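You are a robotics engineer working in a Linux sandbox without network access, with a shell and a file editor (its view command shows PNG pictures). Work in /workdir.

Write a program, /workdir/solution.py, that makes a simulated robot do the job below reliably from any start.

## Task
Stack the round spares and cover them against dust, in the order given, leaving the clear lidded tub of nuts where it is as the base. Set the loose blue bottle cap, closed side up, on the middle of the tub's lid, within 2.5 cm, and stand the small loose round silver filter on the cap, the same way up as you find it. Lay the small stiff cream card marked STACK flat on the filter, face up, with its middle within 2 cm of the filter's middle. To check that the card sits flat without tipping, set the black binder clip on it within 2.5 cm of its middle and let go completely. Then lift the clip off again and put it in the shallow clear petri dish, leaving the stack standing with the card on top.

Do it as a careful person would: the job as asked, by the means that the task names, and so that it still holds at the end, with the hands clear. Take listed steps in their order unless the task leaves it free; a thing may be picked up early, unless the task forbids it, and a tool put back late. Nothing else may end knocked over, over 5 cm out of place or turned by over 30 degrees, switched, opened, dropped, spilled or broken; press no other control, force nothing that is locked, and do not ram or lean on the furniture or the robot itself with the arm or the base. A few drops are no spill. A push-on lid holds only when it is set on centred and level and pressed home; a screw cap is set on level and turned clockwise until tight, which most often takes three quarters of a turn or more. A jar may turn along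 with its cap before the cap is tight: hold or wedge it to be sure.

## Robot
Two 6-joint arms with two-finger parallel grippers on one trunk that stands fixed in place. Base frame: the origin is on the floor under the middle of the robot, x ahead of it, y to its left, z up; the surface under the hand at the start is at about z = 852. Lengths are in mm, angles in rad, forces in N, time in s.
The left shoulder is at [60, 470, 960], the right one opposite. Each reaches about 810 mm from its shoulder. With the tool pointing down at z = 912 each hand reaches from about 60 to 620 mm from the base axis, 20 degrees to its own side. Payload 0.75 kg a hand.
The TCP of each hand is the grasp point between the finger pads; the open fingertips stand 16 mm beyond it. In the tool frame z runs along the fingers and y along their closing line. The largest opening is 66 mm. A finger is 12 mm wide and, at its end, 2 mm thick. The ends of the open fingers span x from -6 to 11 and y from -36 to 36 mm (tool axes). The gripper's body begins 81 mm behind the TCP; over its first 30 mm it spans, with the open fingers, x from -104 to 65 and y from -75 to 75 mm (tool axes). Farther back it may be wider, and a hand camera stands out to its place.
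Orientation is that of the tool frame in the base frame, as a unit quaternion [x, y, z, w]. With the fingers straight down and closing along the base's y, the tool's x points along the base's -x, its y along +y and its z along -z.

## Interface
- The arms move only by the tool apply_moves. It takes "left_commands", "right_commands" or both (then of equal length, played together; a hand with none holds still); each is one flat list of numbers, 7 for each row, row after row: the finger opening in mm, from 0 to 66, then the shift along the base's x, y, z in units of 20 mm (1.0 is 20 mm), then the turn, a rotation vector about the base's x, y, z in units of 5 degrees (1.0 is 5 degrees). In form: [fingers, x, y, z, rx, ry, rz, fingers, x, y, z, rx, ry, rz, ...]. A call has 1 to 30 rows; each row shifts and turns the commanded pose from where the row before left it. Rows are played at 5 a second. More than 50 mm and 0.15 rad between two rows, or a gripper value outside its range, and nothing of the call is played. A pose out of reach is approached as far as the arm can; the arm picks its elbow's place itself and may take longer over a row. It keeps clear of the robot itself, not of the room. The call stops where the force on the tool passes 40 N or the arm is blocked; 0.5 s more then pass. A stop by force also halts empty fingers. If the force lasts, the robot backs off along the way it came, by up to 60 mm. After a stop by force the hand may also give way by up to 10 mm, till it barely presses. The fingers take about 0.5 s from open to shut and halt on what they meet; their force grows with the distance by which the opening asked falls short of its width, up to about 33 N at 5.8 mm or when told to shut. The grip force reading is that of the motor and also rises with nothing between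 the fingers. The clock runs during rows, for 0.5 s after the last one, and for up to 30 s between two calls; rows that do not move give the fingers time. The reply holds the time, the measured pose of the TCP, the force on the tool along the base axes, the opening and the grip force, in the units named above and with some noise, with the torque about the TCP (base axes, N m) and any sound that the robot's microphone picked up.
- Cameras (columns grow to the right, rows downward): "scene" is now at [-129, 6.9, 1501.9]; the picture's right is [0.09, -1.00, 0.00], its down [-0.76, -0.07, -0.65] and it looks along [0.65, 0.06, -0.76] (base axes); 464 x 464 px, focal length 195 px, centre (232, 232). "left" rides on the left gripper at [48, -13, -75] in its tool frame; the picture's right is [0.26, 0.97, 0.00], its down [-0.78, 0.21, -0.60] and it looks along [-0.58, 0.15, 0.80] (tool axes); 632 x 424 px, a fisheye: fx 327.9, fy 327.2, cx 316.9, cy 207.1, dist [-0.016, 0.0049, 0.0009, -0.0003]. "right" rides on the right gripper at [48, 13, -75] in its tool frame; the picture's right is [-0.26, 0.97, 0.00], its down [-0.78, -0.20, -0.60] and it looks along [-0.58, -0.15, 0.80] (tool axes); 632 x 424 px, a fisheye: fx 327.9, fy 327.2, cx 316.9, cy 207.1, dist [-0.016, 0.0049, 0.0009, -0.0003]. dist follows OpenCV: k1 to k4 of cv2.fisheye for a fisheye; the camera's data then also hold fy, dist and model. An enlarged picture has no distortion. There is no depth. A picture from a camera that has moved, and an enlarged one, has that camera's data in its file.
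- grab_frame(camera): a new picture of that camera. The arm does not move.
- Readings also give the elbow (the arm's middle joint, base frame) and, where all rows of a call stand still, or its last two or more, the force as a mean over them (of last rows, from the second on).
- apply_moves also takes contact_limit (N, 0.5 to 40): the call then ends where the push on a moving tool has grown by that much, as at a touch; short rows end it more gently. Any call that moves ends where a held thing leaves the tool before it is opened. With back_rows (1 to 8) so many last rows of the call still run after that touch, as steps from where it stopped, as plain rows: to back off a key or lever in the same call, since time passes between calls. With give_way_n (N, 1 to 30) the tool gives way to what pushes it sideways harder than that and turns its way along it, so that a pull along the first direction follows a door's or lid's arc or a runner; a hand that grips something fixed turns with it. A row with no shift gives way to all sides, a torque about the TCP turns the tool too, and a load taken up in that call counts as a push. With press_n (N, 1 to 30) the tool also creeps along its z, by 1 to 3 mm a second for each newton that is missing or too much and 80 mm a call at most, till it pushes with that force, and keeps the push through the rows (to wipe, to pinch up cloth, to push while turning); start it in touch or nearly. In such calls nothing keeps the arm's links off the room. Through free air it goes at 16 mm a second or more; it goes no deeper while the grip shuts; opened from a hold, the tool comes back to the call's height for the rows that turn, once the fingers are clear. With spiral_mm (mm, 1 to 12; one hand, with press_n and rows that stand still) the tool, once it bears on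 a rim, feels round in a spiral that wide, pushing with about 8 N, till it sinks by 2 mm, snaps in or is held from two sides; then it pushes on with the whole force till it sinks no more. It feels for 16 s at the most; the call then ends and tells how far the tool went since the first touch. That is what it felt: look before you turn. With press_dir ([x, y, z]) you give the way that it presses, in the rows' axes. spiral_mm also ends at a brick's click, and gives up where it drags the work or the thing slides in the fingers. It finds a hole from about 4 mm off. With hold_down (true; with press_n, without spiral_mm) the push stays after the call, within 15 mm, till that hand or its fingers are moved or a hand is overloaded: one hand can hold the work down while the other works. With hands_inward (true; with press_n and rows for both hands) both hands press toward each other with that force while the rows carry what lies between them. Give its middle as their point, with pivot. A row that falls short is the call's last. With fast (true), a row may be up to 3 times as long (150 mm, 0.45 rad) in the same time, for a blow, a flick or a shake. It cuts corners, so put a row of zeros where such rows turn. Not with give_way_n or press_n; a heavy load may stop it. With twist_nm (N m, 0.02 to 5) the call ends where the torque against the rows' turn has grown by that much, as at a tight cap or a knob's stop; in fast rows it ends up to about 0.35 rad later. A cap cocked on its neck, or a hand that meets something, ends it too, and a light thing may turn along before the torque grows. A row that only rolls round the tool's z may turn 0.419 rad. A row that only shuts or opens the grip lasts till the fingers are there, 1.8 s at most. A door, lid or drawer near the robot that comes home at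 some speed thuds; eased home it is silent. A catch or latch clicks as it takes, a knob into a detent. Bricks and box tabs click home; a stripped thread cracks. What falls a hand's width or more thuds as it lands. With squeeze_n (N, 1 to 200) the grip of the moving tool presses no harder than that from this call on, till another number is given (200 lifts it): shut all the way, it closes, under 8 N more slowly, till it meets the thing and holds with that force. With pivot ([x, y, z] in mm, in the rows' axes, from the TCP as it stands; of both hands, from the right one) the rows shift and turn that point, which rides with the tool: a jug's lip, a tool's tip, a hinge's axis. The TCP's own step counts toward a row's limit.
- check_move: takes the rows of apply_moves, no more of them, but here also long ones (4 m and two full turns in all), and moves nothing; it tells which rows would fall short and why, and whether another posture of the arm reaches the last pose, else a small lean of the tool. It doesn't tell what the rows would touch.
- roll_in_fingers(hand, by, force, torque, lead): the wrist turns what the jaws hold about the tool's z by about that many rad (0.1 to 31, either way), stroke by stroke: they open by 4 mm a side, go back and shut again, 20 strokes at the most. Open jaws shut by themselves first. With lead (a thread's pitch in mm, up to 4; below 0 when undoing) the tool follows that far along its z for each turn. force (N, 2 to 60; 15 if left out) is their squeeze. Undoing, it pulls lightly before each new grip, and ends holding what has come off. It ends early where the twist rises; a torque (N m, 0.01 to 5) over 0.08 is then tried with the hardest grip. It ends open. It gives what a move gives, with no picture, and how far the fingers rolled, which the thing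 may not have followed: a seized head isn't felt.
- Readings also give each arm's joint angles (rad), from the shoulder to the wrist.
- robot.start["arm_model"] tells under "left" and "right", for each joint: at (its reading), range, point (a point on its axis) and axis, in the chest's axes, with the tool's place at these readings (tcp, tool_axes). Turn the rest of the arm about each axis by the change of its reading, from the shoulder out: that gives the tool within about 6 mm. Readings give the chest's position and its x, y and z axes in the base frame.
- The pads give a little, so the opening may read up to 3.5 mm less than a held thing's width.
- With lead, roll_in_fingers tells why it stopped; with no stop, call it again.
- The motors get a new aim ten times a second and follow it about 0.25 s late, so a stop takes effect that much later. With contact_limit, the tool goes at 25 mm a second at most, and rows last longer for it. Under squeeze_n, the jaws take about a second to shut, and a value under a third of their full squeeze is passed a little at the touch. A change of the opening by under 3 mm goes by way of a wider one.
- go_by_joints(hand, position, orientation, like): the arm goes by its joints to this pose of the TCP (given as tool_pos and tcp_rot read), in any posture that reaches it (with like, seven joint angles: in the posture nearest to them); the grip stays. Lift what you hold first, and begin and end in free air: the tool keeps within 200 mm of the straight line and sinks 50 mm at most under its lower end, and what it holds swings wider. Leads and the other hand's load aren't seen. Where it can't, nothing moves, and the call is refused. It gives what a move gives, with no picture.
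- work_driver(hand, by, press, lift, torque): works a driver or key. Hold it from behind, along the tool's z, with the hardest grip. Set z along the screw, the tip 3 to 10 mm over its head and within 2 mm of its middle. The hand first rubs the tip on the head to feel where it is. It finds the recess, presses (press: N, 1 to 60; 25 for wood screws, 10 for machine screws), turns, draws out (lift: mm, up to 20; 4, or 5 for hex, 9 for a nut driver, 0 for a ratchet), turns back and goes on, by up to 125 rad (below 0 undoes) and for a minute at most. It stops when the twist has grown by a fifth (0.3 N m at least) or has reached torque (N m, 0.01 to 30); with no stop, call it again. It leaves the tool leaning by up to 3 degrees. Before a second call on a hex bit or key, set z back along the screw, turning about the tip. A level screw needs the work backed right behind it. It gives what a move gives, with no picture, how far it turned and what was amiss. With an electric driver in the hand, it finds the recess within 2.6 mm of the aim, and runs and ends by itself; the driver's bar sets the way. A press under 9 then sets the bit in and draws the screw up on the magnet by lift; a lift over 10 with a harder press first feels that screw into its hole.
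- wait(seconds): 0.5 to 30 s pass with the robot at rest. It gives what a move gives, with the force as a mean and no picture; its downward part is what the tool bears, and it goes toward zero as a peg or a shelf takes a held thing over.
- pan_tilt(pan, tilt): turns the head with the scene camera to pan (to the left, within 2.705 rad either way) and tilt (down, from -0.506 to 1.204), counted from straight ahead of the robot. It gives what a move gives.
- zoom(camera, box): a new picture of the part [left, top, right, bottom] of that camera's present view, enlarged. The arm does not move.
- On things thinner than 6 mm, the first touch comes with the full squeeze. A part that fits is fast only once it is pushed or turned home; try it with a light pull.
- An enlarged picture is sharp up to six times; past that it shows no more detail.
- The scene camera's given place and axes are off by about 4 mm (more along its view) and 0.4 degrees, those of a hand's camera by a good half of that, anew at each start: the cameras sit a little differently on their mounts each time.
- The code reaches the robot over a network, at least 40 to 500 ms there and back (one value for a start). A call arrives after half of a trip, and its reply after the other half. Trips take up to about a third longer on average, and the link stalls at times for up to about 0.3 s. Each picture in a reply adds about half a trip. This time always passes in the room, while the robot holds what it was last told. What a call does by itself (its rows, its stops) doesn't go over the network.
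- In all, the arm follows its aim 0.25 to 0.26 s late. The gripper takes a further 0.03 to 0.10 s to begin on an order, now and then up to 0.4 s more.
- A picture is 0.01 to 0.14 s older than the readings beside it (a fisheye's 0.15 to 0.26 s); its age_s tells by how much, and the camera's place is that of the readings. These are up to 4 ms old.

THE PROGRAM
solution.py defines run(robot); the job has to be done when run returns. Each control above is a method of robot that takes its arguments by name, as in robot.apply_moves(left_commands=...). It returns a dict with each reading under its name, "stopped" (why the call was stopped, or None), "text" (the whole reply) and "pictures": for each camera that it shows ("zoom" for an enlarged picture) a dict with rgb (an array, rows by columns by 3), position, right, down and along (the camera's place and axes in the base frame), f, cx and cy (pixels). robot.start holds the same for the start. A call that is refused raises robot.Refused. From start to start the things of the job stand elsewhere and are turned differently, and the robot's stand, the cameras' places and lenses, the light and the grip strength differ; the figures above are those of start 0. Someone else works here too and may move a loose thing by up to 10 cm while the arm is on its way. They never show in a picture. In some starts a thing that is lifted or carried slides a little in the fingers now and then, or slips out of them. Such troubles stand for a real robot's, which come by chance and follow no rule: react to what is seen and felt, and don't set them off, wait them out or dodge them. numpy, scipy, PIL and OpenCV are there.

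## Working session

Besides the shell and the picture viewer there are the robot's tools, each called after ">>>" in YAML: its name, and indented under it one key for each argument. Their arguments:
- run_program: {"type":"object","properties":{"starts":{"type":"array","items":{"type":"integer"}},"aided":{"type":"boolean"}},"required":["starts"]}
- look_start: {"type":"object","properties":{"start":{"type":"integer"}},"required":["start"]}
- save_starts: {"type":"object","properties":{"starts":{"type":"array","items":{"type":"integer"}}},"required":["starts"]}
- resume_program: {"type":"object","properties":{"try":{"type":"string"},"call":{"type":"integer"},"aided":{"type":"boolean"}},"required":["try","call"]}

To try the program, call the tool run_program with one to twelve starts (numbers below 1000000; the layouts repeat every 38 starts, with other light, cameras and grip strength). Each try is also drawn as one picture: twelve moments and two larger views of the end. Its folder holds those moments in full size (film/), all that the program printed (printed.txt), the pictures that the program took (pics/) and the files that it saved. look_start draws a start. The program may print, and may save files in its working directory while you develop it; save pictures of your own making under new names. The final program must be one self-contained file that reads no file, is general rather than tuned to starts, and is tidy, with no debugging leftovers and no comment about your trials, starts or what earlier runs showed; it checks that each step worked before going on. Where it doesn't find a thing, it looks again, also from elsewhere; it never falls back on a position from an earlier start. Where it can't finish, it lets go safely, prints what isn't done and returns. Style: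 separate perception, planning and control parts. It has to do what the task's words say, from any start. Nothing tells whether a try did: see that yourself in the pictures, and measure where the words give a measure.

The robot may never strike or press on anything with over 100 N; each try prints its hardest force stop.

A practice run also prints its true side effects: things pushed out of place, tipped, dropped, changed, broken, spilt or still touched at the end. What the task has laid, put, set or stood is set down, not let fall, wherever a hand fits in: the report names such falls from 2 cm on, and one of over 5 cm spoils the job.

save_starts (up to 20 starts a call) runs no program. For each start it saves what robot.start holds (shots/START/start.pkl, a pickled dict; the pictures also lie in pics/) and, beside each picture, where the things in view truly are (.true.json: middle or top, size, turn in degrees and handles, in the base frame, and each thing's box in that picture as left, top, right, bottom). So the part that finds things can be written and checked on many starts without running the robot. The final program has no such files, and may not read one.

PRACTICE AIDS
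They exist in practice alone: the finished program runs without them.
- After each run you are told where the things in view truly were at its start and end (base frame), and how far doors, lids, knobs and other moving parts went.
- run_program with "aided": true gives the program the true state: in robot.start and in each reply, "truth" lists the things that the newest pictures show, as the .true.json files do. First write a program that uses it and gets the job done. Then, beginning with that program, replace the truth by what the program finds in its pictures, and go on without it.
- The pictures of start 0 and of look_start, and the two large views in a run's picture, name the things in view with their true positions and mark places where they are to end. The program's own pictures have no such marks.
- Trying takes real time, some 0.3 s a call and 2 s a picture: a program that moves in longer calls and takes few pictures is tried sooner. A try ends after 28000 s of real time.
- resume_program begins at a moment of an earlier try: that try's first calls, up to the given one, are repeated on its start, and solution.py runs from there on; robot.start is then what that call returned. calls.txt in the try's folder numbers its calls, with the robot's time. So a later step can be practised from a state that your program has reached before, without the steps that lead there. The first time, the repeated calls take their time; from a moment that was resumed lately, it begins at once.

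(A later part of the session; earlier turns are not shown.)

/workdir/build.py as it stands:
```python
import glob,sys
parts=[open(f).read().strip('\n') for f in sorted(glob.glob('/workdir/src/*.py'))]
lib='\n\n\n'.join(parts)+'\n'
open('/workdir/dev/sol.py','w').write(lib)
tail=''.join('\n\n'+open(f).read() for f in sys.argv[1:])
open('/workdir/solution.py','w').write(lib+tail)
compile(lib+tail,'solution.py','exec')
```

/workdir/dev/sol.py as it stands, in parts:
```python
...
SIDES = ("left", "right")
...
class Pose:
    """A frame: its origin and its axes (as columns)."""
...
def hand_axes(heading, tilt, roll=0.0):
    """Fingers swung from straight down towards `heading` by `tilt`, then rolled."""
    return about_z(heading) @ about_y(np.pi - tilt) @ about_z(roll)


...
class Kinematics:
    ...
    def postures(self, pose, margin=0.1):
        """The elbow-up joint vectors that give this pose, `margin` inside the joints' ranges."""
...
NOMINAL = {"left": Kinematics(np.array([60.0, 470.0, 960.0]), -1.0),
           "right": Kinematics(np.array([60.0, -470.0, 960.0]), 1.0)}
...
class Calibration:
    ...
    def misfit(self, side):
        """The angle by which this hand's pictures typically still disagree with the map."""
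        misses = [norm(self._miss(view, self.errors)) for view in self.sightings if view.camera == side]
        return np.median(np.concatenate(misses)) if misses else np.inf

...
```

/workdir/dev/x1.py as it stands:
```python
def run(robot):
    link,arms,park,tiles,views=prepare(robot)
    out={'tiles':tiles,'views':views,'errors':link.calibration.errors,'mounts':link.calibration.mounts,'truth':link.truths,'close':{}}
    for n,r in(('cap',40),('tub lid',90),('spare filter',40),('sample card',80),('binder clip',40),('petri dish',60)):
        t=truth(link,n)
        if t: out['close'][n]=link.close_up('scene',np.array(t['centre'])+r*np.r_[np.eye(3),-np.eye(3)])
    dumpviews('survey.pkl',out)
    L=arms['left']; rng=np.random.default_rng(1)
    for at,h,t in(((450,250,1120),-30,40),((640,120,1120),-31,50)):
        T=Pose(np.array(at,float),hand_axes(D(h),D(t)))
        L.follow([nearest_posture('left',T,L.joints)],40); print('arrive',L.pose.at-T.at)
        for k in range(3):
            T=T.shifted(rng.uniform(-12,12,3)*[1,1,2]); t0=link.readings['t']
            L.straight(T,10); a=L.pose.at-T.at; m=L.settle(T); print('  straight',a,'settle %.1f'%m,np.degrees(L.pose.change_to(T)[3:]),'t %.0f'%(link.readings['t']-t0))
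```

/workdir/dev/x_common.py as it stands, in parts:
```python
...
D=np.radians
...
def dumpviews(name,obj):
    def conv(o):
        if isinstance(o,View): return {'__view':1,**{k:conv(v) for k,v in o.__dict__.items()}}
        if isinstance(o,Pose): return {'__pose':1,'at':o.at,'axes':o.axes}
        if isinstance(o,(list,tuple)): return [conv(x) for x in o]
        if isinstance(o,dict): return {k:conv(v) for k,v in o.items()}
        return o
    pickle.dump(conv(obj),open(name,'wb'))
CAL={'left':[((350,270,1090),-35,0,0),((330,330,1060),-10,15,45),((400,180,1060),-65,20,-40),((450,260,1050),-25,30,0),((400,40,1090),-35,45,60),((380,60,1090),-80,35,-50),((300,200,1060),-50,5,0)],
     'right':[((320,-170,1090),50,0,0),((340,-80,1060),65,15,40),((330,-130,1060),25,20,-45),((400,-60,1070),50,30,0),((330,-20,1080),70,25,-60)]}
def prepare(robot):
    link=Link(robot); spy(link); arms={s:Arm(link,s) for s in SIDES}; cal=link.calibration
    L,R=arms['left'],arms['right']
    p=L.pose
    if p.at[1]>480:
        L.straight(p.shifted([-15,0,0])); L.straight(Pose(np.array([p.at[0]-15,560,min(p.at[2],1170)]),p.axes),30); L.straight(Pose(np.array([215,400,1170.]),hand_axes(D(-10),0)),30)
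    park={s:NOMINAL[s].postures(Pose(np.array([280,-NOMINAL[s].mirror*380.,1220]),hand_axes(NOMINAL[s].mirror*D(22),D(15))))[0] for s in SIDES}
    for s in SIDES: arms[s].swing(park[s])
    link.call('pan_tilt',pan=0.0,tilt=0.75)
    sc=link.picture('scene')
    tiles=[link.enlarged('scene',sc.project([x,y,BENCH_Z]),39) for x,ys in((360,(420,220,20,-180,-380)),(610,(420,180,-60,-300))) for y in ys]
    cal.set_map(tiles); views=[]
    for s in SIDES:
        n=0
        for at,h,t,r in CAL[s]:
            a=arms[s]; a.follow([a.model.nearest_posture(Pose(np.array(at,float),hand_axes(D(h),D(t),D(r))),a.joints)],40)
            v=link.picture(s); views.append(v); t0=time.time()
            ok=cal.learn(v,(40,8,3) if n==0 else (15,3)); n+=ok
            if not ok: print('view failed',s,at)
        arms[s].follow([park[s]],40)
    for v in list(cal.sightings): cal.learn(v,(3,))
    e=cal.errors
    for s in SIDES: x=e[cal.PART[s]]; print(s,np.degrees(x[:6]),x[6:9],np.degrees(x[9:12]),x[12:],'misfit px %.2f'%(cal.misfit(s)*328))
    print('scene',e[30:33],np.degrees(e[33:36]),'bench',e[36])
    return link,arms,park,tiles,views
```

```bash
cd /workdir && python3 - <<'E'
x=open('dev/x_common.py').read()
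a=x.index('CAL={'); b=x.index('def prepare')
x=x[:a]+'''CAL={'left':[((350,270,1090),-35,0,0),((330,330,1060),-10,15,45),((400,180,1070),-65,20,-40),((500,300,1080),-25,30,0),((420,40,1100),-35,45,60),((380,60,1090),-80,35,-50),((300,200,1060),-50,5,0)],
     'right':[((320,-170,1090),50,0,0),((340,-80,1070),65,15,40),((330,-130,1060),25,20,-45),((460,-230,1110),25,5,0),((420,-60,1090),50,35,0),((330,-20,1080),70,25,-60)]}
'''+x[b:]
open('dev/x_common.py','w').write(x)
open('dev/x1.py','w').write('''def run(robot):
    link,arms,park,tiles,views=prepare(robot)
    dumpviews('survey.pkl',{'tiles':tiles,'views':views,'errors':link.calibration.errors,'mounts':link.calibration.mounts,'truth':link.truths})
''')
x=x.replace("    for s in SIDES: x=e[cal.PART[s]]; print(","    log=open('log.txt','a')\n    for s in SIDES: x=e[cal.PART[s]]; print(").replace("(cal.misfit(s)*328))","(cal.misfit(s)*328),file=log)").replace("'bench',e[36])","'bench',e[36],file=log); log.close()")
open('dev/x_common.py','w').write(x)
E
python3 build.py dev/x_common.py dev/x1.py && cd dev && python3 - <<'E'
from util import *
exec(open('x_common.py').read())
for s in SIDES:
    for at,h,t,r in CAL[s]: print(s,NOMINAL[s].postures(Pose(np.array(at,float),hand_axes(D(h),D(t),D(r))))[0])
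E
```

```text
left [ 0.6  -0.02  1.49  0.    1.67 -0.01]
left [ 0.54 -0.34  1.94 -0.1   1.3  -0.41]
left [0.63 0.09 1.47 0.17 1.28 0.17]
left [ 0.35  0.04  1.54  0.05  1.04 -0.1 ]
left [ 0.96  0.23  1.33 -0.33  0.85 -0.58]
left [0.78 0.22 1.31 0.38 1.13 0.18]
left [ 0.84 -0.05  1.63  0.    1.47 -0.03]
right [ 0.86  0.14  1.3   0.    1.71 -0.02]
right [0.93 0.24 1.24 0.05 1.4  0.49]
right [ 0.98  0.05  1.55 -0.19  1.25 -0.21]
right [ 0.54  0.37  0.9  -0.01  1.79  0.11]
right [ 0.84  0.25  1.26  0.02  1.02 -0.03]
right [ 0.99  0.29  1.17  0.1   1.25 -1.29]
```

>>> run_program:
  starts: [1,2,4,6,7,9,10,21,25,27,35,53]
  aided: true

```text
start 1: the program ran to its end; ended at 79 s after 44 calls; force stops 0; side effects: none; picture: runs/009_start1/film.png
truly, at the start (base frame, mm): cap middle [600.0, 200.0, 865.0], turned -90.0 degrees; tub lid middle [635.0, 54.0, 973.0], turned 50.0 degrees; spare filter middle [392.0, 239.0, 863.0], turned -124.0 degrees; sample card middle [420.0, -255.0, 918.0], turned -90.0 degrees; binder clip middle [498.0, -122.0, 858.0], turned -145.0 degrees; weighing dish top [402.0, 94.0, 856.0], turned 49.0 degrees; read key middle [293.0, 755.0, 1128.0], slid to -0.0 (shut 0.0, open 2.0); span key middle [294.0, 792.0, 1128.0], slid to -0.0 (shut 0.0, open 2.0); pump button middle [274.0, 697.0, 1042.0], slid to -0.0 (shut 0.0, open 2.0); print button middle [275.0, 792.0, 1042.0], slid to -0.0 (shut 0.0, open 2.0); ignite key middle [295.0, 867.0, 1128.0], slid to -0.0 (shut 0.0, open 2.0); analyser lid middle [330.0, 882.0, 1181.0], turned to 183.5 degrees (shut 0.0, open 184.0); printer flap middle [273.0, 745.0, 985.0], turned to 0.0 degrees (shut 0.0, open 80.0); right lid latch middle [298.0, 635.0, 978.0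], turned to 90.0 degrees (shut 0.0, open 90.0); power button middle [275.0, 763.0, 914.0], slid to -0.0 (shut 0.0, open 2.0); clip jaw middle [498.0, -123.0, 864.0], turned to -0.0 degrees (shut 0.0, open 35.0)
truly, at the end (base frame, mm): cap middle [600.0, 200.0, 865.0], turned -90.0 degrees; tub lid middle [635.0, 54.0, 973.0], turned 50.0 degrees; spare filter middle [392.0, 239.0, 863.0], turned -124.0 degrees; sample card middle [420.0, -255.0, 918.0], turned -90.0 degrees; binder clip middle [498.0, -122.0, 858.0], turned -145.0 degrees; weighing dish top [402.0, 94.0, 856.0], turned 49.0 degrees; right lid latch middle [298.0, 635.0, 978.0], turned to 90.0 degrees (shut 0.0, open 90.0); box of nitrile gloves middle [420.0, -320.0, 885.0], turned -90.0 degrees; left toolbox latch middle [582.0, -439.0, 991.0], turned to -0.0 degrees (shut 0.0, open 100.0); printer flap middle [273.0, 745.0, 985.0], turned to 0.0 degrees (shut 0.0, open 80.0)
truly, parts that move: read key slides from 0 (shut) to 2 (open) mm: -0 at the start, -0 to -0 on the way, -0 at the end; span key slides from 0 (shut) to 2 (open) mm: -0 at the start, -0 to -0 on the way, -0 at the end; pump button slides from 0 (shut) to 2 (open) mm: -0 at the start, -0 to -0 on the way, -0 at the end; print button slides from 0 (shut) to 2 (open) mm: -0 at the start, -0 to -0 on the way, -0 at the end; ignite key slides from 0 (shut) to 2 (open) mm: -0 at the start, -0 to -0 on the way, -0 at the end; analyser lid turns from 0 (shut) to 184 (open) degrees: 183.5 at the start, 183.5 to 183.5 on the way, 183.5 at the end; printer flap turns from 0 (shut) to 80 (open) degrees: 0 at the start, 0 to 0 on the way, 0 at the end; right lid latch turns from 0 (shut) to 90 (open) degrees: 90 at the start, 90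 to 90 on the way, 90 at the end

start 2: the program ran to its end; ended at 67 s after 41 calls; force stops 0; side effects: none; picture: runs/009_start2/film.png
truly, at the start (base frame, mm): cap middle [600.0, 250.0, 865.0], turned -90.0 degrees; tub lid middle [435.0, 42.0, 973.0], turned 167.0 degrees; spare filter middle [424.0, 308.0, 863.0], turned 78.0 degrees; sample card middle [420.0, -205.0, 918.0], turned -90.0 degrees; binder clip middle [481.0, -87.0, 858.0], turned 51.0 degrees; weighing dish top [454.0, 217.0, 856.0], turned 18.0 degrees; tub of tube nuts middle [435.0, 42.0, 911.0], turned 167.0 degrees; petri dish middle [454.0, 217.0, 859.0], turned 18.0 degrees; clip jaw middle [480.0, -86.0, 864.0], turned to -0.0 degrees (shut 0.0, open 35.0); box of nitrile gloves middle [420.0, -270.0, 885.0], turned -90.0 degrees; mains connector middle [554.0, -61.0, 860.0], turned 0.0 degrees; tool drawer middle [443.0, 220.0, 719.0], slid to 0.0 (shut 0.0, open 360.0); result slip middle [547.0, -290.0, 852.0], its own corners [[522.0, -210.0, 852.0], [522.0, -370.0, 852.0], [572.0, -370.0, 853.0], [572.0, -210.0, 852.0]], 100% lying open; left toolbox latch middle [582.0, -389.0, 991.0], turned to -0.0 degrees (shut 0.0, open 100.0); pen middle [587.0, -300.0, 857.0], turned -90.0 degrees; calibration record middle [662.0, -97.0, 852.0], its own corners [[588.0, 8.0, 852.0], [588.0, -202.0, 852.0], [736.0, -202.0, 852.0], [736.0, 8.0, 853.0]], 100% lying open
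truly, at the end (base frame, mm): cap middle [600.0, 250.0, 865.0], turned -90.0 degrees; tub lid middle [435.0, 42.0, 973.0], turned 167.0 degrees; spare filter middle [424.0, 308.0, 863.0], turned 78.0 degrees; sample card middle [420.0, -205.0, 918.0], turned -90.0 degrees; binder clip middle [481.0, -87.0, 858.0], turned 51.0 degrees; weighing dish top [454.0, 217.0, 856.0], turned 18.0 degrees; left toolbox latch middle [582.0, -389.0, 991.0], turned to -0.0 degrees (shut 0.0, open 100.0); box of nitrile gloves middle [420.0, -270.0, 885.0], turned -90.0 degrees; right lid latch middle [298.0, 685.0, 978.0], turned to 90.0 degrees (shut 0.0, open 90.0); petri dish middle [454.0, 217.0, 859.0], turned 18.0 degrees; mains adaptor middle [554.0, -436.0, 873.0], turned -90.0 degrees
truly, parts that move: clip jaw turns from 0 (shut) to 35 (open) degrees: -0 at the start, -0 to -0 on the way, -0 at the end; tool drawer slides from 0 (shut) to 360 (open) mm: 0 at the start, 0 to 0 on the way, 0 at the end; left toolbox latch turns from 0 (shut) to 100 (open) degrees: -0 at the start, -0 to -0 on the way, -0 at the end; right lid latch turns from 0 (shut) to 90 (open) degrees: 90 at the start, 90 to 90 on the way, 90 at the end

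start 4: the program ran to its end; ended at 65 s after 44 calls; force stops 0; side effects: none; picture: runs/009_start4/film.png
truly, at the start (base frame, mm): cap middle [650.0, 300.0, 865.0], turned -90.0 degrees; tub lid middle [647.0, 178.0, 973.0], turned 60.0 degrees; spare filter middle [470.0, 424.0, 863.0], turned 51.0 degrees; sample card middle [470.0, -155.0, 918.0], turned -90.0 degrees; binder clip middle [544.0, -8.0, 858.0], turned -136.0 degrees; weighing dish top [400.0, 214.0, 856.0], turned 54.0 degrees; pump button middle [323.0, 797.0, 1042.0], slid to -0.0 (shut 0.0, open 2.0); right lid latch middle [348.0, 735.0, 978.0], turned to 90.0 degrees (shut 0.0, open 90.0); printer flap middle [322.0, 845.0, 985.0], turned to 0.0 degrees (shut 0.0, open 80.0); print button middle [325.0, 892.0, 1042.0], slid to -0.0 (shut 0.0, open 2.0); box of nitrile gloves middle [470.0, -220.0, 885.0], turned -90.0 degrees; analyser lid middle [380.0, 982.0, 1181.0], turned to 183.5 degrees (shut 0.0, open 184.0); clip jaw middle [545.0, -9.0, 864.0], turned to -0.0 degrees (shut 0.0, open 35.0); dust cap middle [320.0, 996.0, 916.0], turned -91.0 degrees; petri dish middle [400.0, 214.0, 859.0], turned 54.0 degrees; mains connector middle [604.0, -11.0, 860.0], turned 0.0 degrees
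truly, at the end (base frame, mm): cap middle [650.0, 300.0, 865.0], turned -90.0 degrees; tub lid middle [647.0, 178.0, 973.0], turned 60.0 degrees; spare filter middle [470.0, 424.0, 863.0], turned 51.0 degrees; sample card middle [470.0, -155.0, 918.0], turned -90.0 degrees; binder clip middle [544.0, -8.0, 858.0], turned -136.0 degrees; weighing dish top [400.0, 214.0, 856.0], turned 54.0 degrees; box of nitrile gloves middle [470.0, -220.0, 885.0], turned -90.0 degrees; left toolbox latch middle [632.0, -339.0, 991.0], turned to -0.0 degrees (shut 0.0, open 100.0); petri dish middle [400.0, 214.0, 859.0], turned 54.0 degrees; right lid latch middle [348.0, 735.0, 978.0], turned to 90.0 degrees (shut 0.0, open 90.0)
truly, parts that move: pump button slides from 0 (shut) to 2 (open) mm: -0 at the start, -0 to -0 on the way, -0 at the end; right lid latch turns from 0 (shut) to 90 (open) degrees: 90 at the start, 90 to 90 on the way, 90 at the end; printer flap turns from 0 (shut) to 80 (open) degrees: 0 at the start, 0 to 0 on the way, 0 at the end; print button slides from 0 (shut) to 2 (open) mm: -0 at the start, -0 to -0 on the way, -0 at the end; analyser lid turns from 0 (shut) to 184 (open) degrees: 183.5 at the start, 183.5 to 183.5 on the way, 183.5 at the end; clip jaw turns from 0 (shut) to 35 (open) degrees: -0 at the start, -0 to -0 on the way, -0 at the end; left toolbox latch turns from 0 (shut) to 100 (open) degrees: -0 at the start, -0 to -0 on the way, -0 at the end; tool drawer slides from 0 (shut) to 360 (open) mm: 0 at the start, 0 to 0 on the way, 0 at the end

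start 6: the program ran to its end; ended at 76 s after 44 calls; force stops 0; side effects: none; picture: runs/009_start6/film.png
truly, at the start (base frame, mm): cap middle [650.0, 200.0, 865.0], turned -90.0 degrees; tub lid middle [657.0, 83.0, 973.0], turned 62.0 degrees; spare filter middle [392.0, 195.0, 863.0], turned 98.0 degrees; sample card middle [470.0, -255.0, 918.0], turned -90.0 degrees; binder clip middle [545.0, -152.0, 858.0], turned 172.0 degrees; weighing dish top [495.0, 4.0, 856.0], turned -49.0 degrees; pump button middle [324.0, 697.0, 1042.0], slid to -0.0 (shut 0.0, open 2.0); print button middle [325.0, 792.0, 1042.0], slid to -0.0 (shut 0.0, open 2.0); right lid latch middle [348.0, 635.0, 978.0], turned to 90.0 degrees (shut 0.0, open 90.0); printer flap middle [323.0, 745.0, 985.0], turned to 0.0 degrees (shut 0.0, open 80.0); analyser lid middle [380.0, 882.0, 1181.0], turned to 183.5 degrees (shut 0.0, open 184.0); power button middle [325.0, 763.0, 914.0], slid to -0.0 (shut 0.0, open 2.0); box of nitrile gloves middle [470.0, -320.0, 885.0], turned -90.0 degrees; petri dish middle [495.0, 4.0, 859.0], turned -49.0 degrees; clip jaw middle [545.0, -152.0, 864.0], turned to -0.0 degrees (shut 0.0, open 35.0); dust cap middle [321.0, 896.0, 916.0], turned -91.0 degrees
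truly, at the end (base frame, mm): cap middle [650.0, 200.0, 865.0], turned -90.0 degrees; tub lid middle [657.0, 83.0, 973.0], turned 62.0 degrees; spare filter middle [392.0, 195.0, 863.0], turned 98.0 degrees; sample card middle [470.0, -255.0, 918.0], turned -90.0 degrees; binder clip middle [545.0, -152.0, 858.0], turned 172.0 degrees; weighing dish top [495.0, 4.0, 856.0], turned -49.0 degrees; right lid latch middle [348.0, 635.0, 978.0], turned to 90.0 degrees (shut 0.0, open 90.0); box of nitrile gloves middle [470.0, -320.0, 885.0], turned -90.0 degrees; left toolbox latch middle [632.0, -439.0, 991.0], turned to -0.0 degrees (shut 0.0, open 100.0); printer flap middle [323.0, 745.0, 985.0], turned to 0.0 degrees (shut 0.0, open 80.0)
truly, parts that move: pump button slides from 0 (shut) to 2 (open) mm: -0 at the start, -0 to -0 on the way, -0 at the end; print button slides from 0 (shut) to 2 (open) mm: -0 at the start, -0 to -0 on the way, -0 at the end; right lid latch turns from 0 (shut) to 90 (open) degrees: 90 at the start, 90 to 90 on the way, 90 at the end; printer flap turns from 0 (shut) to 80 (open) degrees: 0 at the start, 0 to 0 on the way, 0 at the end; analyser lid turns from 0 (shut) to 184 (open) degrees: 183.5 at the start, 183.5 to 183.5 on the way, 183.5 at the end; power button slides from 0 (shut) to 2 (open) mm: -0 at the start, -0 to -0 on the way, -0 at the end; clip jaw turns from 0 (shut) to 35 (open) degrees: -0 at the start, -0 to -0 on the way, -0 at the end; left toolbox latch turns from 0 (shut) to 100 (open) degrees: -0 at the start, -0 to -0 on the way, -0 at the end

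start 7: the program ran to its end; ended at 70 s after 44 calls; force stops 0; side effects: none; picture: runs/009_start7/film.png
truly, at the start (base frame, mm): cap middle [650.0, 200.0, 865.0], turned -90.0 degrees; tub lid middle [620.0, 85.0, 973.0], turned -155.0 degrees; spare filter middle [504.0, 265.0, 863.0], turned 32.0 degrees; sample card middle [470.0, -255.0, 918.0], turned -90.0 degrees; weighing dish top [402.0, 49.0, 856.0], turned -121.0 degrees; read key middle [343.0, 755.0, 1128.0], slid to -0.0 (shut 0.0, open 2.0); pump button middle [324.0, 697.0, 1042.0], slid to -0.0 (shut 0.0, open 2.0); span key middle [344.0, 792.0, 1128.0], slid to -0.0 (shut 0.0, open 2.0); zero key middle [344.0, 829.0, 1128.0], slid to -0.0 (shut 0.0, open 2.0); right lid latch middle [348.0, 635.0, 978.0], turned to 90.0 degrees (shut 0.0, open 90.0); print button middle [325.0, 792.0, 1042.0], slid to -0.0 (shut 0.0, open 2.0); printer flap middle [323.0, 745.0, 985.0], turned to -0.0 degrees (shut 0.0, open 80.0); ignite key middle [345.0, 867.0, 1128.0], slid to -0.0 (shut 0.0, open 2.0); analyser lid middle [380.0, 882.0, 1181.0], turned to 183.5 degrees (shut 0.0, open 184.0); petri dish middle [402.0, 49.0, 859.0], turned -121.0 degrees; heater switch middle [347.0, 932.0, 1134.0], turned to -11.0 degrees (shut -11.0, open 11.0)
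truly, at the end (base frame, mm): cap middle [650.0, 200.0, 865.0], turned -90.0 degrees; tub lid middle [620.0, 85.0, 973.0], turned -155.0 degrees; spare filter middle [504.0, 265.0, 863.0], turned 32.0 degrees; sample card middle [470.0, -255.0, 918.0], turned -90.0 degrees; binder clip middle [581.0, -223.0, 858.0], turned 38.0 degrees; weighing dish top [402.0, 49.0, 856.0], turned -121.0 degrees; right lid latch middle [348.0, 635.0, 978.0], turned to 90.0 degrees (shut 0.0, open 90.0); box of nitrile gloves middle [470.0, -320.0, 885.0], turned -90.0 degrees; left toolbox latch middle [632.0, -439.0, 991.0], turned to -0.0 degrees (shut 0.0, open 100.0); printer flap middle [323.0, 745.0, 985.0], turned to -0.0 degrees (shut 0.0, open 80.0)
truly, parts that move: read key slides from 0 (shut) to 2 (open) mm: -0 at the start, -0 to -0 on the way, -0 at the end; pump button slides from 0 (shut) to 2 (open) mm: -0 at the start, -0 to -0 on the way, -0 at the end; span key slides from 0 (shut) to 2 (open) mm: -0 at the start, -0 to -0 on the way, -0 at the end; zero key slides from 0 (shut) to 2 (open) mm: -0 at the start, -0 to -0 on the way, -0 at the end; right lid latch turns from 0 (shut) to 90 (open) degrees: 90 at the start, 90 to 90 on the way, 90 at the end; print button slides from 0 (shut) to 2 (open) mm: -0 at the start, -0 to -0 on the way, -0 at the end; printer flap turns from 0 (shut) to 80 (open) degrees: -0 at the start, -0 to -0 on the way, -0 at the end; ignite key slides from 0 (shut) to 2 (open) mm: -0 at the start, -0 to -0 on the way, -0 at the end

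start 9: the program ran to its end; ended at 76 s after 44 calls; force stops 0; side effects: none; picture: runs/009_start9/film.png
truly, at the start (base frame, mm): cap middle [650.0, 250.0, 865.0], turned -90.0 degrees; tub lid middle [577.0, 87.0, 973.0], turned 88.0 degrees; spare filter middle [576.0, 215.0, 863.0], turned -92.0 degrees; sample card middle [470.0, -205.0, 918.0], turned -90.0 degrees; binder clip middle [458.0, -117.0, 858.0], turned 174.0 degrees; weighing dish top [408.0, 24.0, 856.0], turned 45.0 degrees; pump button middle [324.0, 747.0, 1042.0], slid to -0.0 (shut 0.0, open 2.0); right lid latch middle [348.0, 685.0, 978.0], turned to 90.0 degrees (shut 0.0, open 90.0); printer flap middle [323.0, 795.0, 985.0], turned to 0.0 degrees (shut 0.0, open 80.0); clip jaw middle [458.0, -117.0, 864.0], turned to -0.0 degrees (shut 0.0, open 35.0); petri dish middle [408.0, 24.0, 859.0], turned 45.0 degrees; analyser lid middle [380.0, 932.0, 1181.0], turned to 183.5 degrees (shut 0.0, open 184.0); box of nitrile gloves middle [470.0, -270.0, 885.0], turned -90.0 degrees; dust cap middle [321.0, 946.0, 916.0], turned -91.0 degrees; right fuse cap middle [323.0, 984.0, 915.0], turned -91.0 degrees; left fuse cap middle [324.0, 1013.0, 915.0], turned -91.0 degrees
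truly, at the end (base frame, mm): cap middle [650.0, 250.0, 865.0], turned -90.0 degrees; tub lid middle [577.0, 87.0, 973.0], turned 88.0 degrees; spare filter middle [576.0, 215.0, 863.0], turned -92.0 degrees; sample card middle [470.0, -205.0, 918.0], turned -90.0 degrees; binder clip middle [458.0, -117.0, 858.0], turned 174.0 degrees; weighing dish top [408.0, 24.0, 856.0], turned 45.0 degrees; right lid latch middle [348.0, 685.0, 978.0], turned to 90.0 degrees (shut 0.0, open 90.0); box of nitrile gloves middle [470.0, -270.0, 885.0], turned -90.0 degrees; left toolbox latch middle [632.0, -389.0, 991.0], turned to -0.0 degrees (shut 0.0, open 100.0)
truly, parts that move: pump button slides from 0 (shut) to 2 (open) mm: -0 at the start, -0 to -0 on the way, -0 at the end; right lid latch turns from 0 (shut) to 90 (open) degrees: 90 at the start, 90 to 90 on the way, 90 at the end; printer flap turns from 0 (shut) to 80 (open) degrees: 0 at the start, 0 to 0 on the way, 0 at the end; clip jaw turns from 0 (shut) to 35 (open) degrees: -0 at the start, -0 to -0 on the way, -0 at the end; analyser lid turns from 0 (shut) to 184 (open) degrees: 183.5 at the start, 183.5 to 183.5 on the way, 183.5 at the end; left toolbox latch turns from 0 (shut) to 100 (open) degrees: -0 at the start, -0 to -0 on the way, -0 at the end; tool drawer slides from 0 (shut) to 360 (open) mm: 0 at the start, 0 to 0 on the way, 0 at the end

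start 10: the program ran to its end; ended at 66 s after 44 calls; force stops 0; side effects: none; picture: runs/009_start10/film.png
truly, at the start (base frame, mm): cap middle [550.0, 250.0, 865.0], turned -90.0 degrees; tub lid middle [617.0, 95.0, 973.0], turned -118.0 degrees; spare filter middle [457.0, 140.0, 863.0], turned 115.0 degrees; sample card middle [370.0, -205.0, 918.0], turned -90.0 degrees; binder clip middle [389.0, -108.0, 858.0], turned -60.0 degrees; weighing dish top [274.0, 181.0, 856.0], turned 143.0 degrees; pump button middle [224.0, 747.0, 1042.0], slid to -0.0 (shut 0.0, open 2.0); print button middle [225.0, 842.0, 1042.0], slid to -0.0 (shut 0.0, open 2.0); right lid latch middle [248.0, 685.0, 978.0], turned to 90.0 degrees (shut 0.0, open 90.0); printer flap middle [223.0, 795.0, 985.0], turned to 0.0 degrees (shut 0.0, open 80.0); analyser lid middle [280.0, 932.0, 1181.0], turned to 183.5 degrees (shut 0.0, open 184.0); clip jaw middle [390.0, -108.0, 864.0], turned to -0.0 degrees (shut 0.0, open 35.0); box of nitrile gloves middle [370.0, -270.0, 885.0], turned -90.0 degrees; power button middle [225.0, 813.0, 914.0], slid to -0.0 (shut 0.0, open 2.0); mains connector middle [504.0, -61.0, 860.0], turned 0.0 degrees; dust cap middle [221.0, 946.0, 916.0], turned -91.0 degrees
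truly, at the end (base frame, mm): cap middle [550.0, 250.0, 865.0], turned -90.0 degrees; tub lid middle [617.0, 95.0, 973.0], turned -118.0 degrees; spare filter middle [457.0, 140.0, 863.0], turned 115.0 degrees; sample card middle [370.0, -205.0, 918.0], turned -90.0 degrees; binder clip middle [389.0, -108.0, 858.0], turned -60.0 degrees; weighing dish top [274.0, 181.0, 856.0], turned 143.0 degrees; left toolbox latch middle [532.0, -389.0, 991.0], turned to -0.0 degrees (shut 0.0, open 100.0); box of nitrile gloves middle [370.0, -270.0, 885.0], turned -90.0 degrees; right lid latch middle [248.0, 685.0, 978.0], turned to 90.0 degrees (shut 0.0, open 90.0); petri dish middle [274.0, 181.0, 859.0], turned 143.0 degrees; mains adaptor middle [504.0, -436.0, 873.0], turned -90.0 degrees; toolbox lid middle [629.0, -510.0, 1020.0], turned to -0.0 degrees (shut 0.0, open 105.0); right toolbox latch middle [542.0, -629.0, 991.0], turned to -0.0 degrees (shut 0.0, open 100.0); toolbox handle middle [648.0, -509.0, 1033.0], turned to -0.0 degrees (shut 0.0, open 95.0); tube cap middle [588.0, 518.0, 953.0], turned -90.0 degrees; result slip middle [497.0, -290.0, 852.0], its own corners [[472.0, -210.0, 852.0], [472.0, -370.0, 852.0], [522.0, -370.0, 853.0], [522.0, -210.0, 852.0]], 100% lying open
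truly, parts that move: pump button slides from 0 (shut) to 2 (open) mm: -0 at the start, -0 to -0 on the way, -0 at the end; print button slides from 0 (shut) to 2 (open) mm: -0 at the start, -0 to -0 on the way, -0 at the end; right lid latch turns from 0 (shut) to 90 (open) degrees: 90 at the start, 90 to 90 on the way, 90 at the end; printer flap turns from 0 (shut) to 80 (open) degrees: 0 at the start, 0 to 0 on the way, 0 at the end; analyser lid turns from 0 (shut) to 184 (open) degrees: 183.5 at the start, 183.5 to 183.5 on the way, 183.5 at the end; clip jaw turns from 0 (shut) to 35 (open) degrees: -0 at the start, -0 to -0 on the way, -0 at the end; power button slides from 0 (shut) to 2 (open) mm: -0 at the start, -0 to -0 on the way, -0 at the end; left toolbox latch turns from 0 (shut) to 100 (open) degrees: -0 at the start, -0 to -0 on the way, -0 at the end

start 21: the program ran to its end; ended at 75 s after 44 calls; force stops 0; side effects: none; picture: runs/009_start21/film.png
truly, at the start (base frame, mm): cap middle [600.0, 250.0, 865.0], turned -90.0 degrees; tub lid middle [681.0, 103.0, 973.0], turned 89.0 degrees; spare filter middle [372.0, 292.0, 863.0], turned 91.0 degrees; sample card middle [420.0, -205.0, 918.0], turned -90.0 degrees; binder clip middle [633.0, -256.0, 858.0], turned -153.0 degrees; weighing dish top [347.0, 112.0, 856.0], turned 88.0 degrees; pump button middle [274.0, 747.0, 1042.0], slid to -0.0 (shut 0.0, open 2.0); right lid latch middle [298.0, 685.0, 978.0], turned to 90.0 degrees (shut 0.0, open 90.0); read key middle [293.0, 805.0, 1128.0], slid to -0.0 (shut 0.0, open 2.0); span key middle [294.0, 842.0, 1128.0], slid to -0.0 (shut 0.0, open 2.0); printer flap middle [273.0, 795.0, 985.0], turned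 to -0.0 degrees (shut 0.0, open 80.0); print button middle [275.0, 842.0, 1042.0], slid to -0.0 (shut 0.0, open 2.0); zero key middle [294.0, 879.0, 1128.0], slid to -0.0 (shut 0.0, open 2.0); power button middle [275.0, 813.0, 914.0], slid to -0.0 (shut 0.0, open 2.0); box of nitrile gloves middle [420.0, -270.0, 885.0], turned -90.0 degrees; analyser lid middle [330.0, 932.0, 1181.0], turned to 183.5 degrees (shut 0.0, open 184.0)
truly, at the end (base frame, mm): cap middle [600.0, 250.0, 865.0], turned -90.0 degrees; tub lid middle [681.0, 103.0, 973.0], turned 89.0 degrees; spare filter middle [372.0, 292.0, 863.0], turned 91.0 degrees; sample card middle [420.0, -205.0, 918.0], turned -90.0 degrees; binder clip middle [633.0, -256.0, 858.0], turned -153.0 degrees; weighing dish top [347.0, 112.0, 856.0], turned 88.0 degrees; left toolbox latch middle [582.0, -389.0, 991.0], turned to -0.0 degrees (shut 0.0, open 100.0); box of nitrile gloves middle [420.0, -270.0, 885.0], turned -90.0 degrees; right lid latch middle [298.0, 685.0, 978.0], turned to 90.0 degrees (shut 0.0, open 90.0); mains adaptor middle [554.0, -436.0, 873.0], turned -90.0 degrees
truly, parts that move: pump button slides from 0 (shut) to 2 (open) mm: -0 at the start, -0 to -0 on the way, -0 at the end; right lid latch turns from 0 (shut) to 90 (open) degrees: 90 at the start, 90 to 90 on the way, 90 at the end; read key slides from 0 (shut) to 2 (open) mm: -0 at the start, -0 to -0 on the way, -0 at the end; span key slides from 0 (shut) to 2 (open) mm: -0 at the start, -0 to -0 on the way, -0 at the end; printer flap turns from 0 (shut) to 80 (open) degrees: -0 at the start, -0 to -0 on the way, -0 at the end; print button slides from 0 (shut) to 2 (open) mm: -0 at the start, -0 to -0 on the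 way, -0 at the end; zero key slides from 0 (shut) to 2 (open) mm: -0 at the start, -0 to -0 on the way, -0 at the end; power button slides from 0 (shut) to 2 (open) mm: -0 at the start, -0 to -0 on the way, -0 at the end

start 25: the program ran to its end; ended at 77 s after 41 calls; force stops 0; side effects: none; picture: runs/009_start25/film.png
truly, at the start (base frame, mm): cap middle [600.0, 250.0, 865.0], turned -90.0 degrees; tub lid middle [478.0, 150.0, 973.0], turned 14.0 degrees; spare filter middle [512.0, 255.0, 863.0], turned 2.0 degrees; sample card middle [420.0, -205.0, 918.0], turned -90.0 degrees; binder clip middle [553.0, -185.0, 858.0], turned 173.0 degrees; weighing dish top [425.0, 16.0, 856.0], turned 167.0 degrees; tub of tube nuts middle [478.0, 150.0, 911.0], turned 14.0 degrees; box of nitrile gloves middle [420.0, -270.0, 885.0], turned -90.0 degrees; petri dish middle [425.0, 16.0, 859.0], turned 167.0 degrees; clip jaw middle [553.0, -185.0, 864.0], turned to -0.0 degrees (shut 0.0, open 35.0); mains connector middle [554.0, -61.0, 860.0], turned 0.0 degrees; result slip middle [547.0, -290.0, 852.0], its own corners [[522.0, -210.0, 852.0], [522.0, -370.0, 852.0], [572.0, -370.0, 853.0], [572.0, -210.0, 852.0]], 100% lying open; tool drawer middle [443.0, 220.0, 719.0], slid to 0.0 (shut 0.0, open 360.0); pen middle [587.0, -300.0, 857.0], turned -90.0 degrees
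truly, at the end (base frame, mm): cap middle [600.0, 250.0, 865.0], turned -90.0 degrees; tub lid middle [478.0, 150.0, 973.0], turned 14.0 degrees; spare filter middle [512.0, 255.0, 863.0], turned 2.0 degrees; sample card middle [420.0, -205.0, 918.0], turned -90.0 degrees; binder clip middle [553.0, -185.0, 858.0], turned 173.0 degrees; weighing dish top [425.0, 16.0, 856.0], turned 167.0 degrees; box of nitrile gloves middle [420.0, -270.0, 885.0], turned -90.0 degrees; left toolbox latch middle [582.0, -389.0, 991.0], turned to -0.0 degrees (shut 0.0, open 100.0); right lid latch middle [298.0, 685.0, 978.0], turned to 90.0 degrees (shut 0.0, open 90.0); tub of tube nuts middle [478.0, 150.0, 911.0], turned 14.0 degrees
truly, parts that move: clip jaw turns from 0 (shut) to 35 (open) degrees: -0 at the start, -0 to -0 on the way, -0 at the end; tool drawer slides from 0 (shut) to 360 (open) mm: 0 at the start, 0 to 0 on the way, 0 at the end; right lid latch turns from 0 (shut) to 90 (open) degrees: 90 at the start, 90 to 90 on the way, 90 at the end; left toolbox latch turns from 0 (shut) to 100 (open) degrees: -0 at the start, -0 to -0 on the way, -0 at the end

start 27: the program ran to its end; ended at 70 s after 44 calls; force stops 0; side effects: none; picture: runs/009_start27/film.png
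truly, at the start (base frame, mm): cap middle [600.0, 250.0, 865.0], turned -90.0 degrees; tub lid middle [661.0, 86.0, 973.0], turned -65.0 degrees; spare filter middle [487.0, 218.0, 863.0], turned -175.0 degrees; sample card middle [420.0, -205.0, 918.0], turned -90.0 degrees; binder clip middle [507.0, -60.0, 858.0], turned -82.0 degrees; weighing dish top [486.0, 39.0, 856.0], turned 141.0 degrees; pump button middle [274.0, 747.0, 1042.0], slid to -0.0 (shut 0.0, open 2.0); right lid latch middle [298.0, 685.0, 978.0], turned to 90.0 degrees (shut 0.0, open 90.0); printer flap middle [273.0, 795.0, 985.0], turned to 0.0 degrees (shut 0.0, open 80.0); print button middle [275.0, 842.0, 1042.0], slid to -0.0 (shut 0.0, open 2.0); ignite key middle [295.0, 917.0, 1128.0], slid to -0.0 (shut 0.0, open 2.0); power button middle [275.0, 813.0, 914.0], slid to -0.0 (shut 0.0, open 2.0); analyser lid middle [330.0, 932.0, 1181.0], turned to 183.5 degrees (shut 0.0, open 184.0); box of nitrile gloves middle [420.0, -270.0, 885.0], turned -90.0 degrees; heater switch middle [297.0, 982.0, 1134.0], turned to -11.0 degrees (shut -11.0, open 11.0); clip jaw middle [507.0, -60.0, 864.0], turned to -0.0 degrees (shut 0.0, open 35.0)
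truly, at the end (base frame, mm): cap middle [600.0, 250.0, 865.0], turned -90.0 degrees; tub lid middle [661.0, 86.0, 973.0], turned -65.0 degrees; spare filter middle [487.0, 218.0, 863.0], turned -175.0 degrees; sample card middle [420.0, -205.0, 918.0], turned -90.0 degrees; binder clip middle [507.0, -60.0, 858.0], turned -82.0 degrees; weighing dish top [486.0, 39.0, 856.0], turned 141.0 degrees; left toolbox latch middle [582.0, -389.0, 991.0], turned to -0.0 degrees (shut 0.0, open 100.0); box of nitrile gloves middle [420.0, -270.0, 885.0], turned -90.0 degrees; right lid latch middle [298.0, 685.0, 978.0], turned to 90.0 degrees (shut 0.0, open 90.0); mains adaptor middle [554.0, -436.0, 873.0], turned -90.0 degrees
truly, parts that move: pump button slides from 0 (shut) to 2 (open) mm: -0 at the start, -0 to -0 on the way, -0 at the end; right lid latch turns from 0 (shut) to 90 (open) degrees: 90 at the start, 90 to 90 on the way, 90 at the end; printer flap turns from 0 (shut) to 80 (open) degrees: 0 at the start, 0 to 0 on the way, 0 at the end; print button slides from 0 (shut) to 2 (open) mm: -0 at the start, -0 to -0 on the way, -0 at the end; ignite key slides from 0 (shut) to 2 (open) mm: -0 at the start, -0 to -0 on the way, -0 at the end; power button slides from 0 (shut) to 2 (open) mm: -0 at the start, -0 to -0 on the way, -0 at the end; analyser lid turns from 0 (shut) to 184 (open) degrees: 183.5 at the start, 183.5 to 183.5 on the way, 183.5 at the end; heater switch turns from -11 (shut) to 11 (open) degrees: -11 at the start, -11 to -11 on the way, -11 at the end

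start 35: the program ran to its end; ended at 64 s after 41 calls; force stops 0; side effects: none; picture: runs/009_start35/film.png
truly, at the start (base frame, mm): cap middle [550.0, 200.0, 865.0], turned -90.0 degrees; tub lid middle [578.0, 91.0, 973.0], turned 174.0 degrees; spare filter middle [431.0, 178.0, 863.0], turned 173.0 degrees; sample card middle [370.0, -255.0, 918.0], turned -90.0 degrees; binder clip middle [421.0, -141.0, 858.0], turned 95.0 degrees; weighing dish top [323.0, -45.0, 856.0], turned 114.0 degrees; petri dish middle [323.0, -45.0, 859.0], turned 114.0 degrees; box of nitrile gloves middle [370.0, -320.0, 885.0], turned -90.0 degrees; clip jaw middle [421.0, -141.0, 864.0], turned to -0.0 degrees (shut 0.0, open 35.0); mains connector middle [504.0, -111.0, 860.0], turned 0.0 degrees; tub of tube nuts middle [578.0, 91.0, 911.0], turned 174.0 degrees; result slip middle [497.0, -340.0, 852.0], its own corners [[472.0, -260.0, 852.0], [472.0, -420.0, 852.0], [522.0, -420.0, 853.0], [522.0, -260.0, 852.0]], 100% lying open; left toolbox latch middle [532.0, -439.0, 991.0], turned to -0.0 degrees (shut 0.0, open 100.0); pen middle [537.0, -350.0, 857.0], turned -90.0 degrees; tool drawer middle [393.0, 170.0, 719.0], slid to 0.0 (shut 0.0, open 360.0); calibration record middle [612.0, -147.0, 852.0], its own corners [[538.0, -42.0, 852.0], [538.0, -252.0, 852.0], [686.0, -252.0, 852.0], [686.0, -42.0, 853.0]], 100% lying open
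truly, at the end (base frame, mm): cap middle [550.0, 200.0, 865.0], turned -90.0 degrees; tub lid middle [578.0, 91.0, 973.0], turned 174.0 degrees; spare filter middle [431.0, 178.0, 863.0], turned 173.0 degrees; sample card middle [370.0, -255.0, 918.0], turned -90.0 degrees; binder clip middle [421.0, -141.0, 858.0], turned 95.0 degrees; weighing dish top [323.0, -45.0, 856.0], turned 114.0 degrees; left toolbox latch middle [532.0, -439.0, 991.0], turned to -0.0 degrees (shut 0.0, open 100.0); box of nitrile gloves middle [370.0, -320.0, 885.0], turned -90.0 degrees; right lid latch middle [248.0, 635.0, 978.0], turned to 90.0 degrees (shut 0.0, open 90.0); tube cap middle [588.0, 468.0, 953.0], turned -90.0 degrees; mains adaptor middle [504.0, -486.0, 873.0], turned -90.0 degrees; result slip middle [497.0, -340.0, 852.0], its own corners [[472.0, -260.0, 852.0], [472.0, -420.0, 852.0], [522.0, -420.0, 853.0], [522.0, -260.0, 852.0]], 100% lying open; tube cap middle [588.0, 510.0, 953.0], turned -90.0 degrees; toolbox lid middle [629.0, -560.0, 1020.0], turned to -0.0 degrees (shut 0.0, open 105.0); pen middle [537.0, -350.0, 857.0], turned -90.0 degrees; printer roll middle [512.0, 500.0, 864.0], turned -90.0 degrees
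truly, parts that move: clip jaw turns from 0 (shut) to 35 (open) degrees: -0 at the start, -0 to -0 on the way, -0 at the end; left toolbox latch turns from 0 (shut) to 100 (open) degrees: -0 at the start, -0 to -0 on the way, -0 at the end; tool drawer slides from 0 (shut) to 360 (open) mm: 0 at the start, 0 to 0 on the way, 0 at the end; right lid latch turns from 0 (shut) to 90 (open) degrees: 90 at the start, 90 to 90 on the way, 90 at the end; toolbox lid turns from 0 (shut) to 105 (open) degrees: -0 at the start, -0 to -0 on the way, -0 at the end

start 53: the program ran to its end; ended at 81 s after 44 calls; force stops 0; side effects: none; picture: runs/009_start53/film.png
truly, at the start (base frame, mm): cap middle [600.0, 250.0, 865.0], turned -90.0 degrees; tub lid middle [688.0, 87.0, 973.0], turned 66.0 degrees; spare filter middle [495.0, 336.0, 863.0], turned -67.0 degrees; sample card middle [420.0, -205.0, 918.0], turned -90.0 degrees; binder clip middle [515.0, -134.0, 858.0], turned 162.0 degrees; weighing dish top [361.0, 56.0, 856.0], turned 3.0 degrees; pump button middle [273.0, 748.0, 1042.0], slid to -0.0 (shut 0.0, open 2.0); right lid latch middle [297.0, 685.0, 978.0], turned to 90.0 degrees (shut 0.0, open 90.0); span key middle [293.0, 843.0, 1128.0], slid to -0.0 (shut 0.0, open 2.0); printer flap middle [272.0, 796.0, 985.0], turned to -0.0 degrees (shut 0.0, open 80.0); print button middle [275.0, 843.0, 1042.0], slid to -0.0 (shut 0.0, open 2.0); zero key middle [294.0, 880.0, 1128.0], slid to -0.0 (shut 0.0, open 2.0); ignite key middle [295.0, 917.0, 1128.0], slid to -0.0 (shut 0.0, open 2.0); power button middle [275.0, 814.0, 914.0], slid to -0.0 (shut 0.0, open 2.0); petri dish middle [361.0, 56.0, 859.0], turned 3.0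 degrees; analyser lid middle [330.0, 932.0, 1181.0], turned to 183.5 degrees (shut 0.0, open 184.0)
truly, at the end (base frame, mm): cap middle [600.0, 250.0, 865.0], turned -90.0 degrees; tub lid middle [688.0, 87.0, 973.0], turned 66.0 degrees; spare filter middle [495.0, 336.0, 863.0], turned -67.0 degrees; sample card middle [420.0, -205.0, 918.0], turned -90.0 degrees; binder clip middle [515.0, -134.0, 858.0], turned 162.0 degrees; weighing dish top [361.0, 56.0, 856.0], turned 3.0 degrees; box of nitrile gloves middle [420.0, -270.0, 885.0], turned -90.0 degrees; left toolbox latch middle [582.0, -389.0, 991.0], turned to -0.0 degrees (shut 0.0, open 100.0); right lid latch middle [297.0, 685.0, 978.0], turned to 90.0 degrees (shut 0.0, open 90.0)
truly, parts that move: pump button slides from 0 (shut) to 2 (open) mm: -0 at the start, -0 to -0 on the way, -0 at the end; right lid latch turns from 0 (shut) to 90 (open) degrees: 90 at the start, 90 to 90 on the way, 90 at the end; span key slides from 0 (shut) to 2 (open) mm: -0 at the start, -0 to -0 on the way, -0 at the end; printer flap turns from 0 (shut) to 80 (open) degrees: -0 at the start, -0 to -0 on the way, -0 at the end; print button slides from 0 (shut) to 2 (open) mm: -0 at the start, -0 to -0 on the way, -0 at the end; zero key slides from 0 (shut) to 2 (open) mm: -0 at the start, -0 to -0 on the way, -0 at the end; ignite key slides from 0 (shut) to 2 (open) mm: -0 at the start, -0 to -0 on the way, -0 at the end; power button slides from 0 (shut) to 2 (open) mm: -0 at the start, -0 to -0 on the way, -0 at the end
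```

```bash
cd /workdir && for d in runs/009_start*; do echo $d; cat $d/log.txt; done | cut -c1-150
```

```text
runs/009_start1
left [ 1.58  0.27 -0.63 -4.83  0.22 -0.04] [ 3.15 -3.45 -1.78] [-0.26 -0.13  0.03] [-1.97 -3.29 -2.64] misfit px 0.40
right [ 0.38  0.07 -0.18 -0.95 -2.53 -7.79] [-0.92 -0.55  0.38] [ 0.06  0.07 -0.03] [-8.84 -1.76  2.11] misfit px 0.37
scene [1.2  0.56 1.14] [-0.15  0.62  0.12] bench 0.013896498288873661
runs/009_start10
left [-0.37  0.32 -0.91  1.17 -0.1   0.43] [-0.14  1.1  -1.53] [ 0.04 -0.01 -0.01] [ 4.03  3.57 -2.46] misfit px 0.38
right [-0.86 -0.18 -0.2   2.42  0.85 -0.56] [-2.54  1.4   2.44] [-0.18  0.25 -0.03] [ 8.14 -3.25  0.45] misfit px 0.41
scene [-1.35 -0.04  7.43] [-0.4   0.21  0.  ] bench -0.07392197012275065
runs/009_start2
left [-0.41  0.05 -0.06  1.54  0.56 -1.13] [ 4.29 -2.   -3.92] [-0.02 -0.17  0.01] [ 1.46  2.42 -0.16] misfit px 0.36
right [ 0.82  0.04  0.53 -2.79  1.46 -1.14] [-1.5  -0.05  2.11] [ 0.05 -0.12 -0.01] [6.49 4.   2.73] misfit px 0.43
scene [-0.88 -0.71  5.02] [ 0.02  0.15 -0.11] bench -0.48621379523846747
runs/009_start21
left [-0.48 -0.05 -0.25  1.04  1.15  0.31] [ 1.96  0.41 -2.  ] [ 0.21 -0.17 -0.01] [ 2.3  -3.42 -2.36] misfit px 0.36
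right [-0.3  -0.29  0.    1.15  1.42 -2.09] [2.5  0.6  0.69] [-0.02  0.07 -0.01] [ 5.91 -3.54  0.5 ] misfit px 0.38
scene [-0.91  0.77  1.34] [ 0.01 -0.07 -0.01] bench 0.15251575703056572
runs/009_start25
left [-0.09 -0.17  0.32  0.94 -1.48  0.5 ] [-1.06 -1.    1.87] [0.09 0.16 0.01] [ 0.28  0.58 -0.7 ] misfit px 0.37
right [ 0.45  0.3  -0.4  -2.03 -1.39 -1.81] [-1.9  -0.74 -0.95] [ 0.03 -0.03 -0.01] [-5.21 -0.82  2.11] misfit px 0.41
scene [ 0.55  0.03 -1.85] [-0.15 -0.07  0.  ] bench -0.08293008712968623
runs/009_start27
left [-0.09 -0.29  0.09  0.44 -0.44 -0.76] [ 3.29  0.75 -1.16] [-0.05 -0.06 -0.01] [ 0.7   1.13 -1.79] misfit px 0.34
right [-0.88  0.19 -0.68  2.29  1.21 -0.52] [-0.32  0.65  3.28] [-0.11  0.1  -0.01] [ 2.5  -3.72  1.49] misfit px 0.40
scene [-0.36  0.29 -1.78] [-0.03 -0.04  0.04] bench 0.10482171224422933
runs/009_start35
left [ 0.1  -0.23  0.19 -0.35 -1.12  1.8 ] [ 0.32  0.68 -0.17] [ 0.17  0.02 -0.02] [ 1.24 -3.41 -1.83] misfit px 0.35
right [-0.46 -0.12  0.17  1.48 -0.95  0.14] [ 1.31  0.73 -0.04] [-0.03  0.24 -0.  ] [ 2.07 -3.54  2.21] misfit px 0.27
scene [-0.37  0.77  5.08] [-0.11 -0.08  0.04] bench -0.24514106705964903
runs/009_start4
left [ 1.85  1.06 -1.35 -5.   -2.26 -1.63] [ 1.89 -1.59  1.21] [-0.29 -0.31  0.02] [-6.35 -3.15  0.27] misfit px 0.57
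right [ 0.41  0.11 -0.21 -1.92  0.76  3.91] [-0.12  3.04 -2.54] [-0.23  0.44 -0.02] [ 3.5  -5.73  4.01] misfit px 0.49
scene [ 0.32  0.99 -2.02] [ 0.02 -0.03  0.04] bench -0.39451954376289117
runs/009_start53
left [-1.35 -0.33  0.1   3.5   1.15  4.53] [ 0.76 -0.64 -1.27] [-0.11  0.08 -0.02] [ 3.93  6.09 -2.24] misfit px 0.37
right [ 0.25 -0.05 -0.14 -0.43 -2.48  0.2 ] [ 0.32 -0.99  0.13] [ 0.08 -0.01  0.01] [-5.76  4.56  1.44] misfit px 0.31
scene [ 0.2  -1.18  2.2 ] [-0.14  0.21 -0.06] bench 0.000789173618620086
runs/009_start6
left [ 0.27 -0.24  0.45  0.25  1.56 -0.01] [-0.47  1.51  1.22] [-0.02 -0.29 -0.02] [4.69 0.01 0.29] misfit px 0.41
right [-0.31  0.12 -0.17 -0.22  2.31 -0.83] [-5.84 -0.5   3.15] [ 0.07 -0.08 -0.01] [-2.25 -1.57  1.64] misfit px 0.32
scene [-0.27  0.17 -0.78] [ 0.15 -0.16  0.08] bench -0.18384967585567058
runs/009_start7
left [-0.13 -0.21 -0.07  1.27  0.04 -0.6 ] [ 1.05  0.63 -4.04] [ 0.22 -0.12 -0.01] [ 1.08 -0.73 -0.75] misfit px 0.36
right [ 0.13 -0.05  0.35 -1.19  0.78 -2.05] [ 0.9   6.08 -4.34] [-0.08 -0.09 -0.07] [1.03 0.96 2.44] misfit px 0.41
scene [-0.23 -0.03 -3.48] [ 0.28 -0.16 -0.01] bench -0.047575822268175
runs/009_start9
left [ 0.16  0.08 -0.41  0.42  1.02  3.16] [-0.84  2.26  0.59] [ 0.36  0.09 -0.04] [-4.33 -0.35 -1.1 ] misfit px 0.36
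right [ 1.27  0.26 -0.28 -5.31  1.58  2.47] [-1.35  0.89  1.08] [ 0.07  0.13 -0.  ] [-6.67  6.06  0.66] misfit px 0.39
scene [  1.22  -0.64 -11.55] [-0.04 -0.19 -0.06] bench 0.5116025439941443
```

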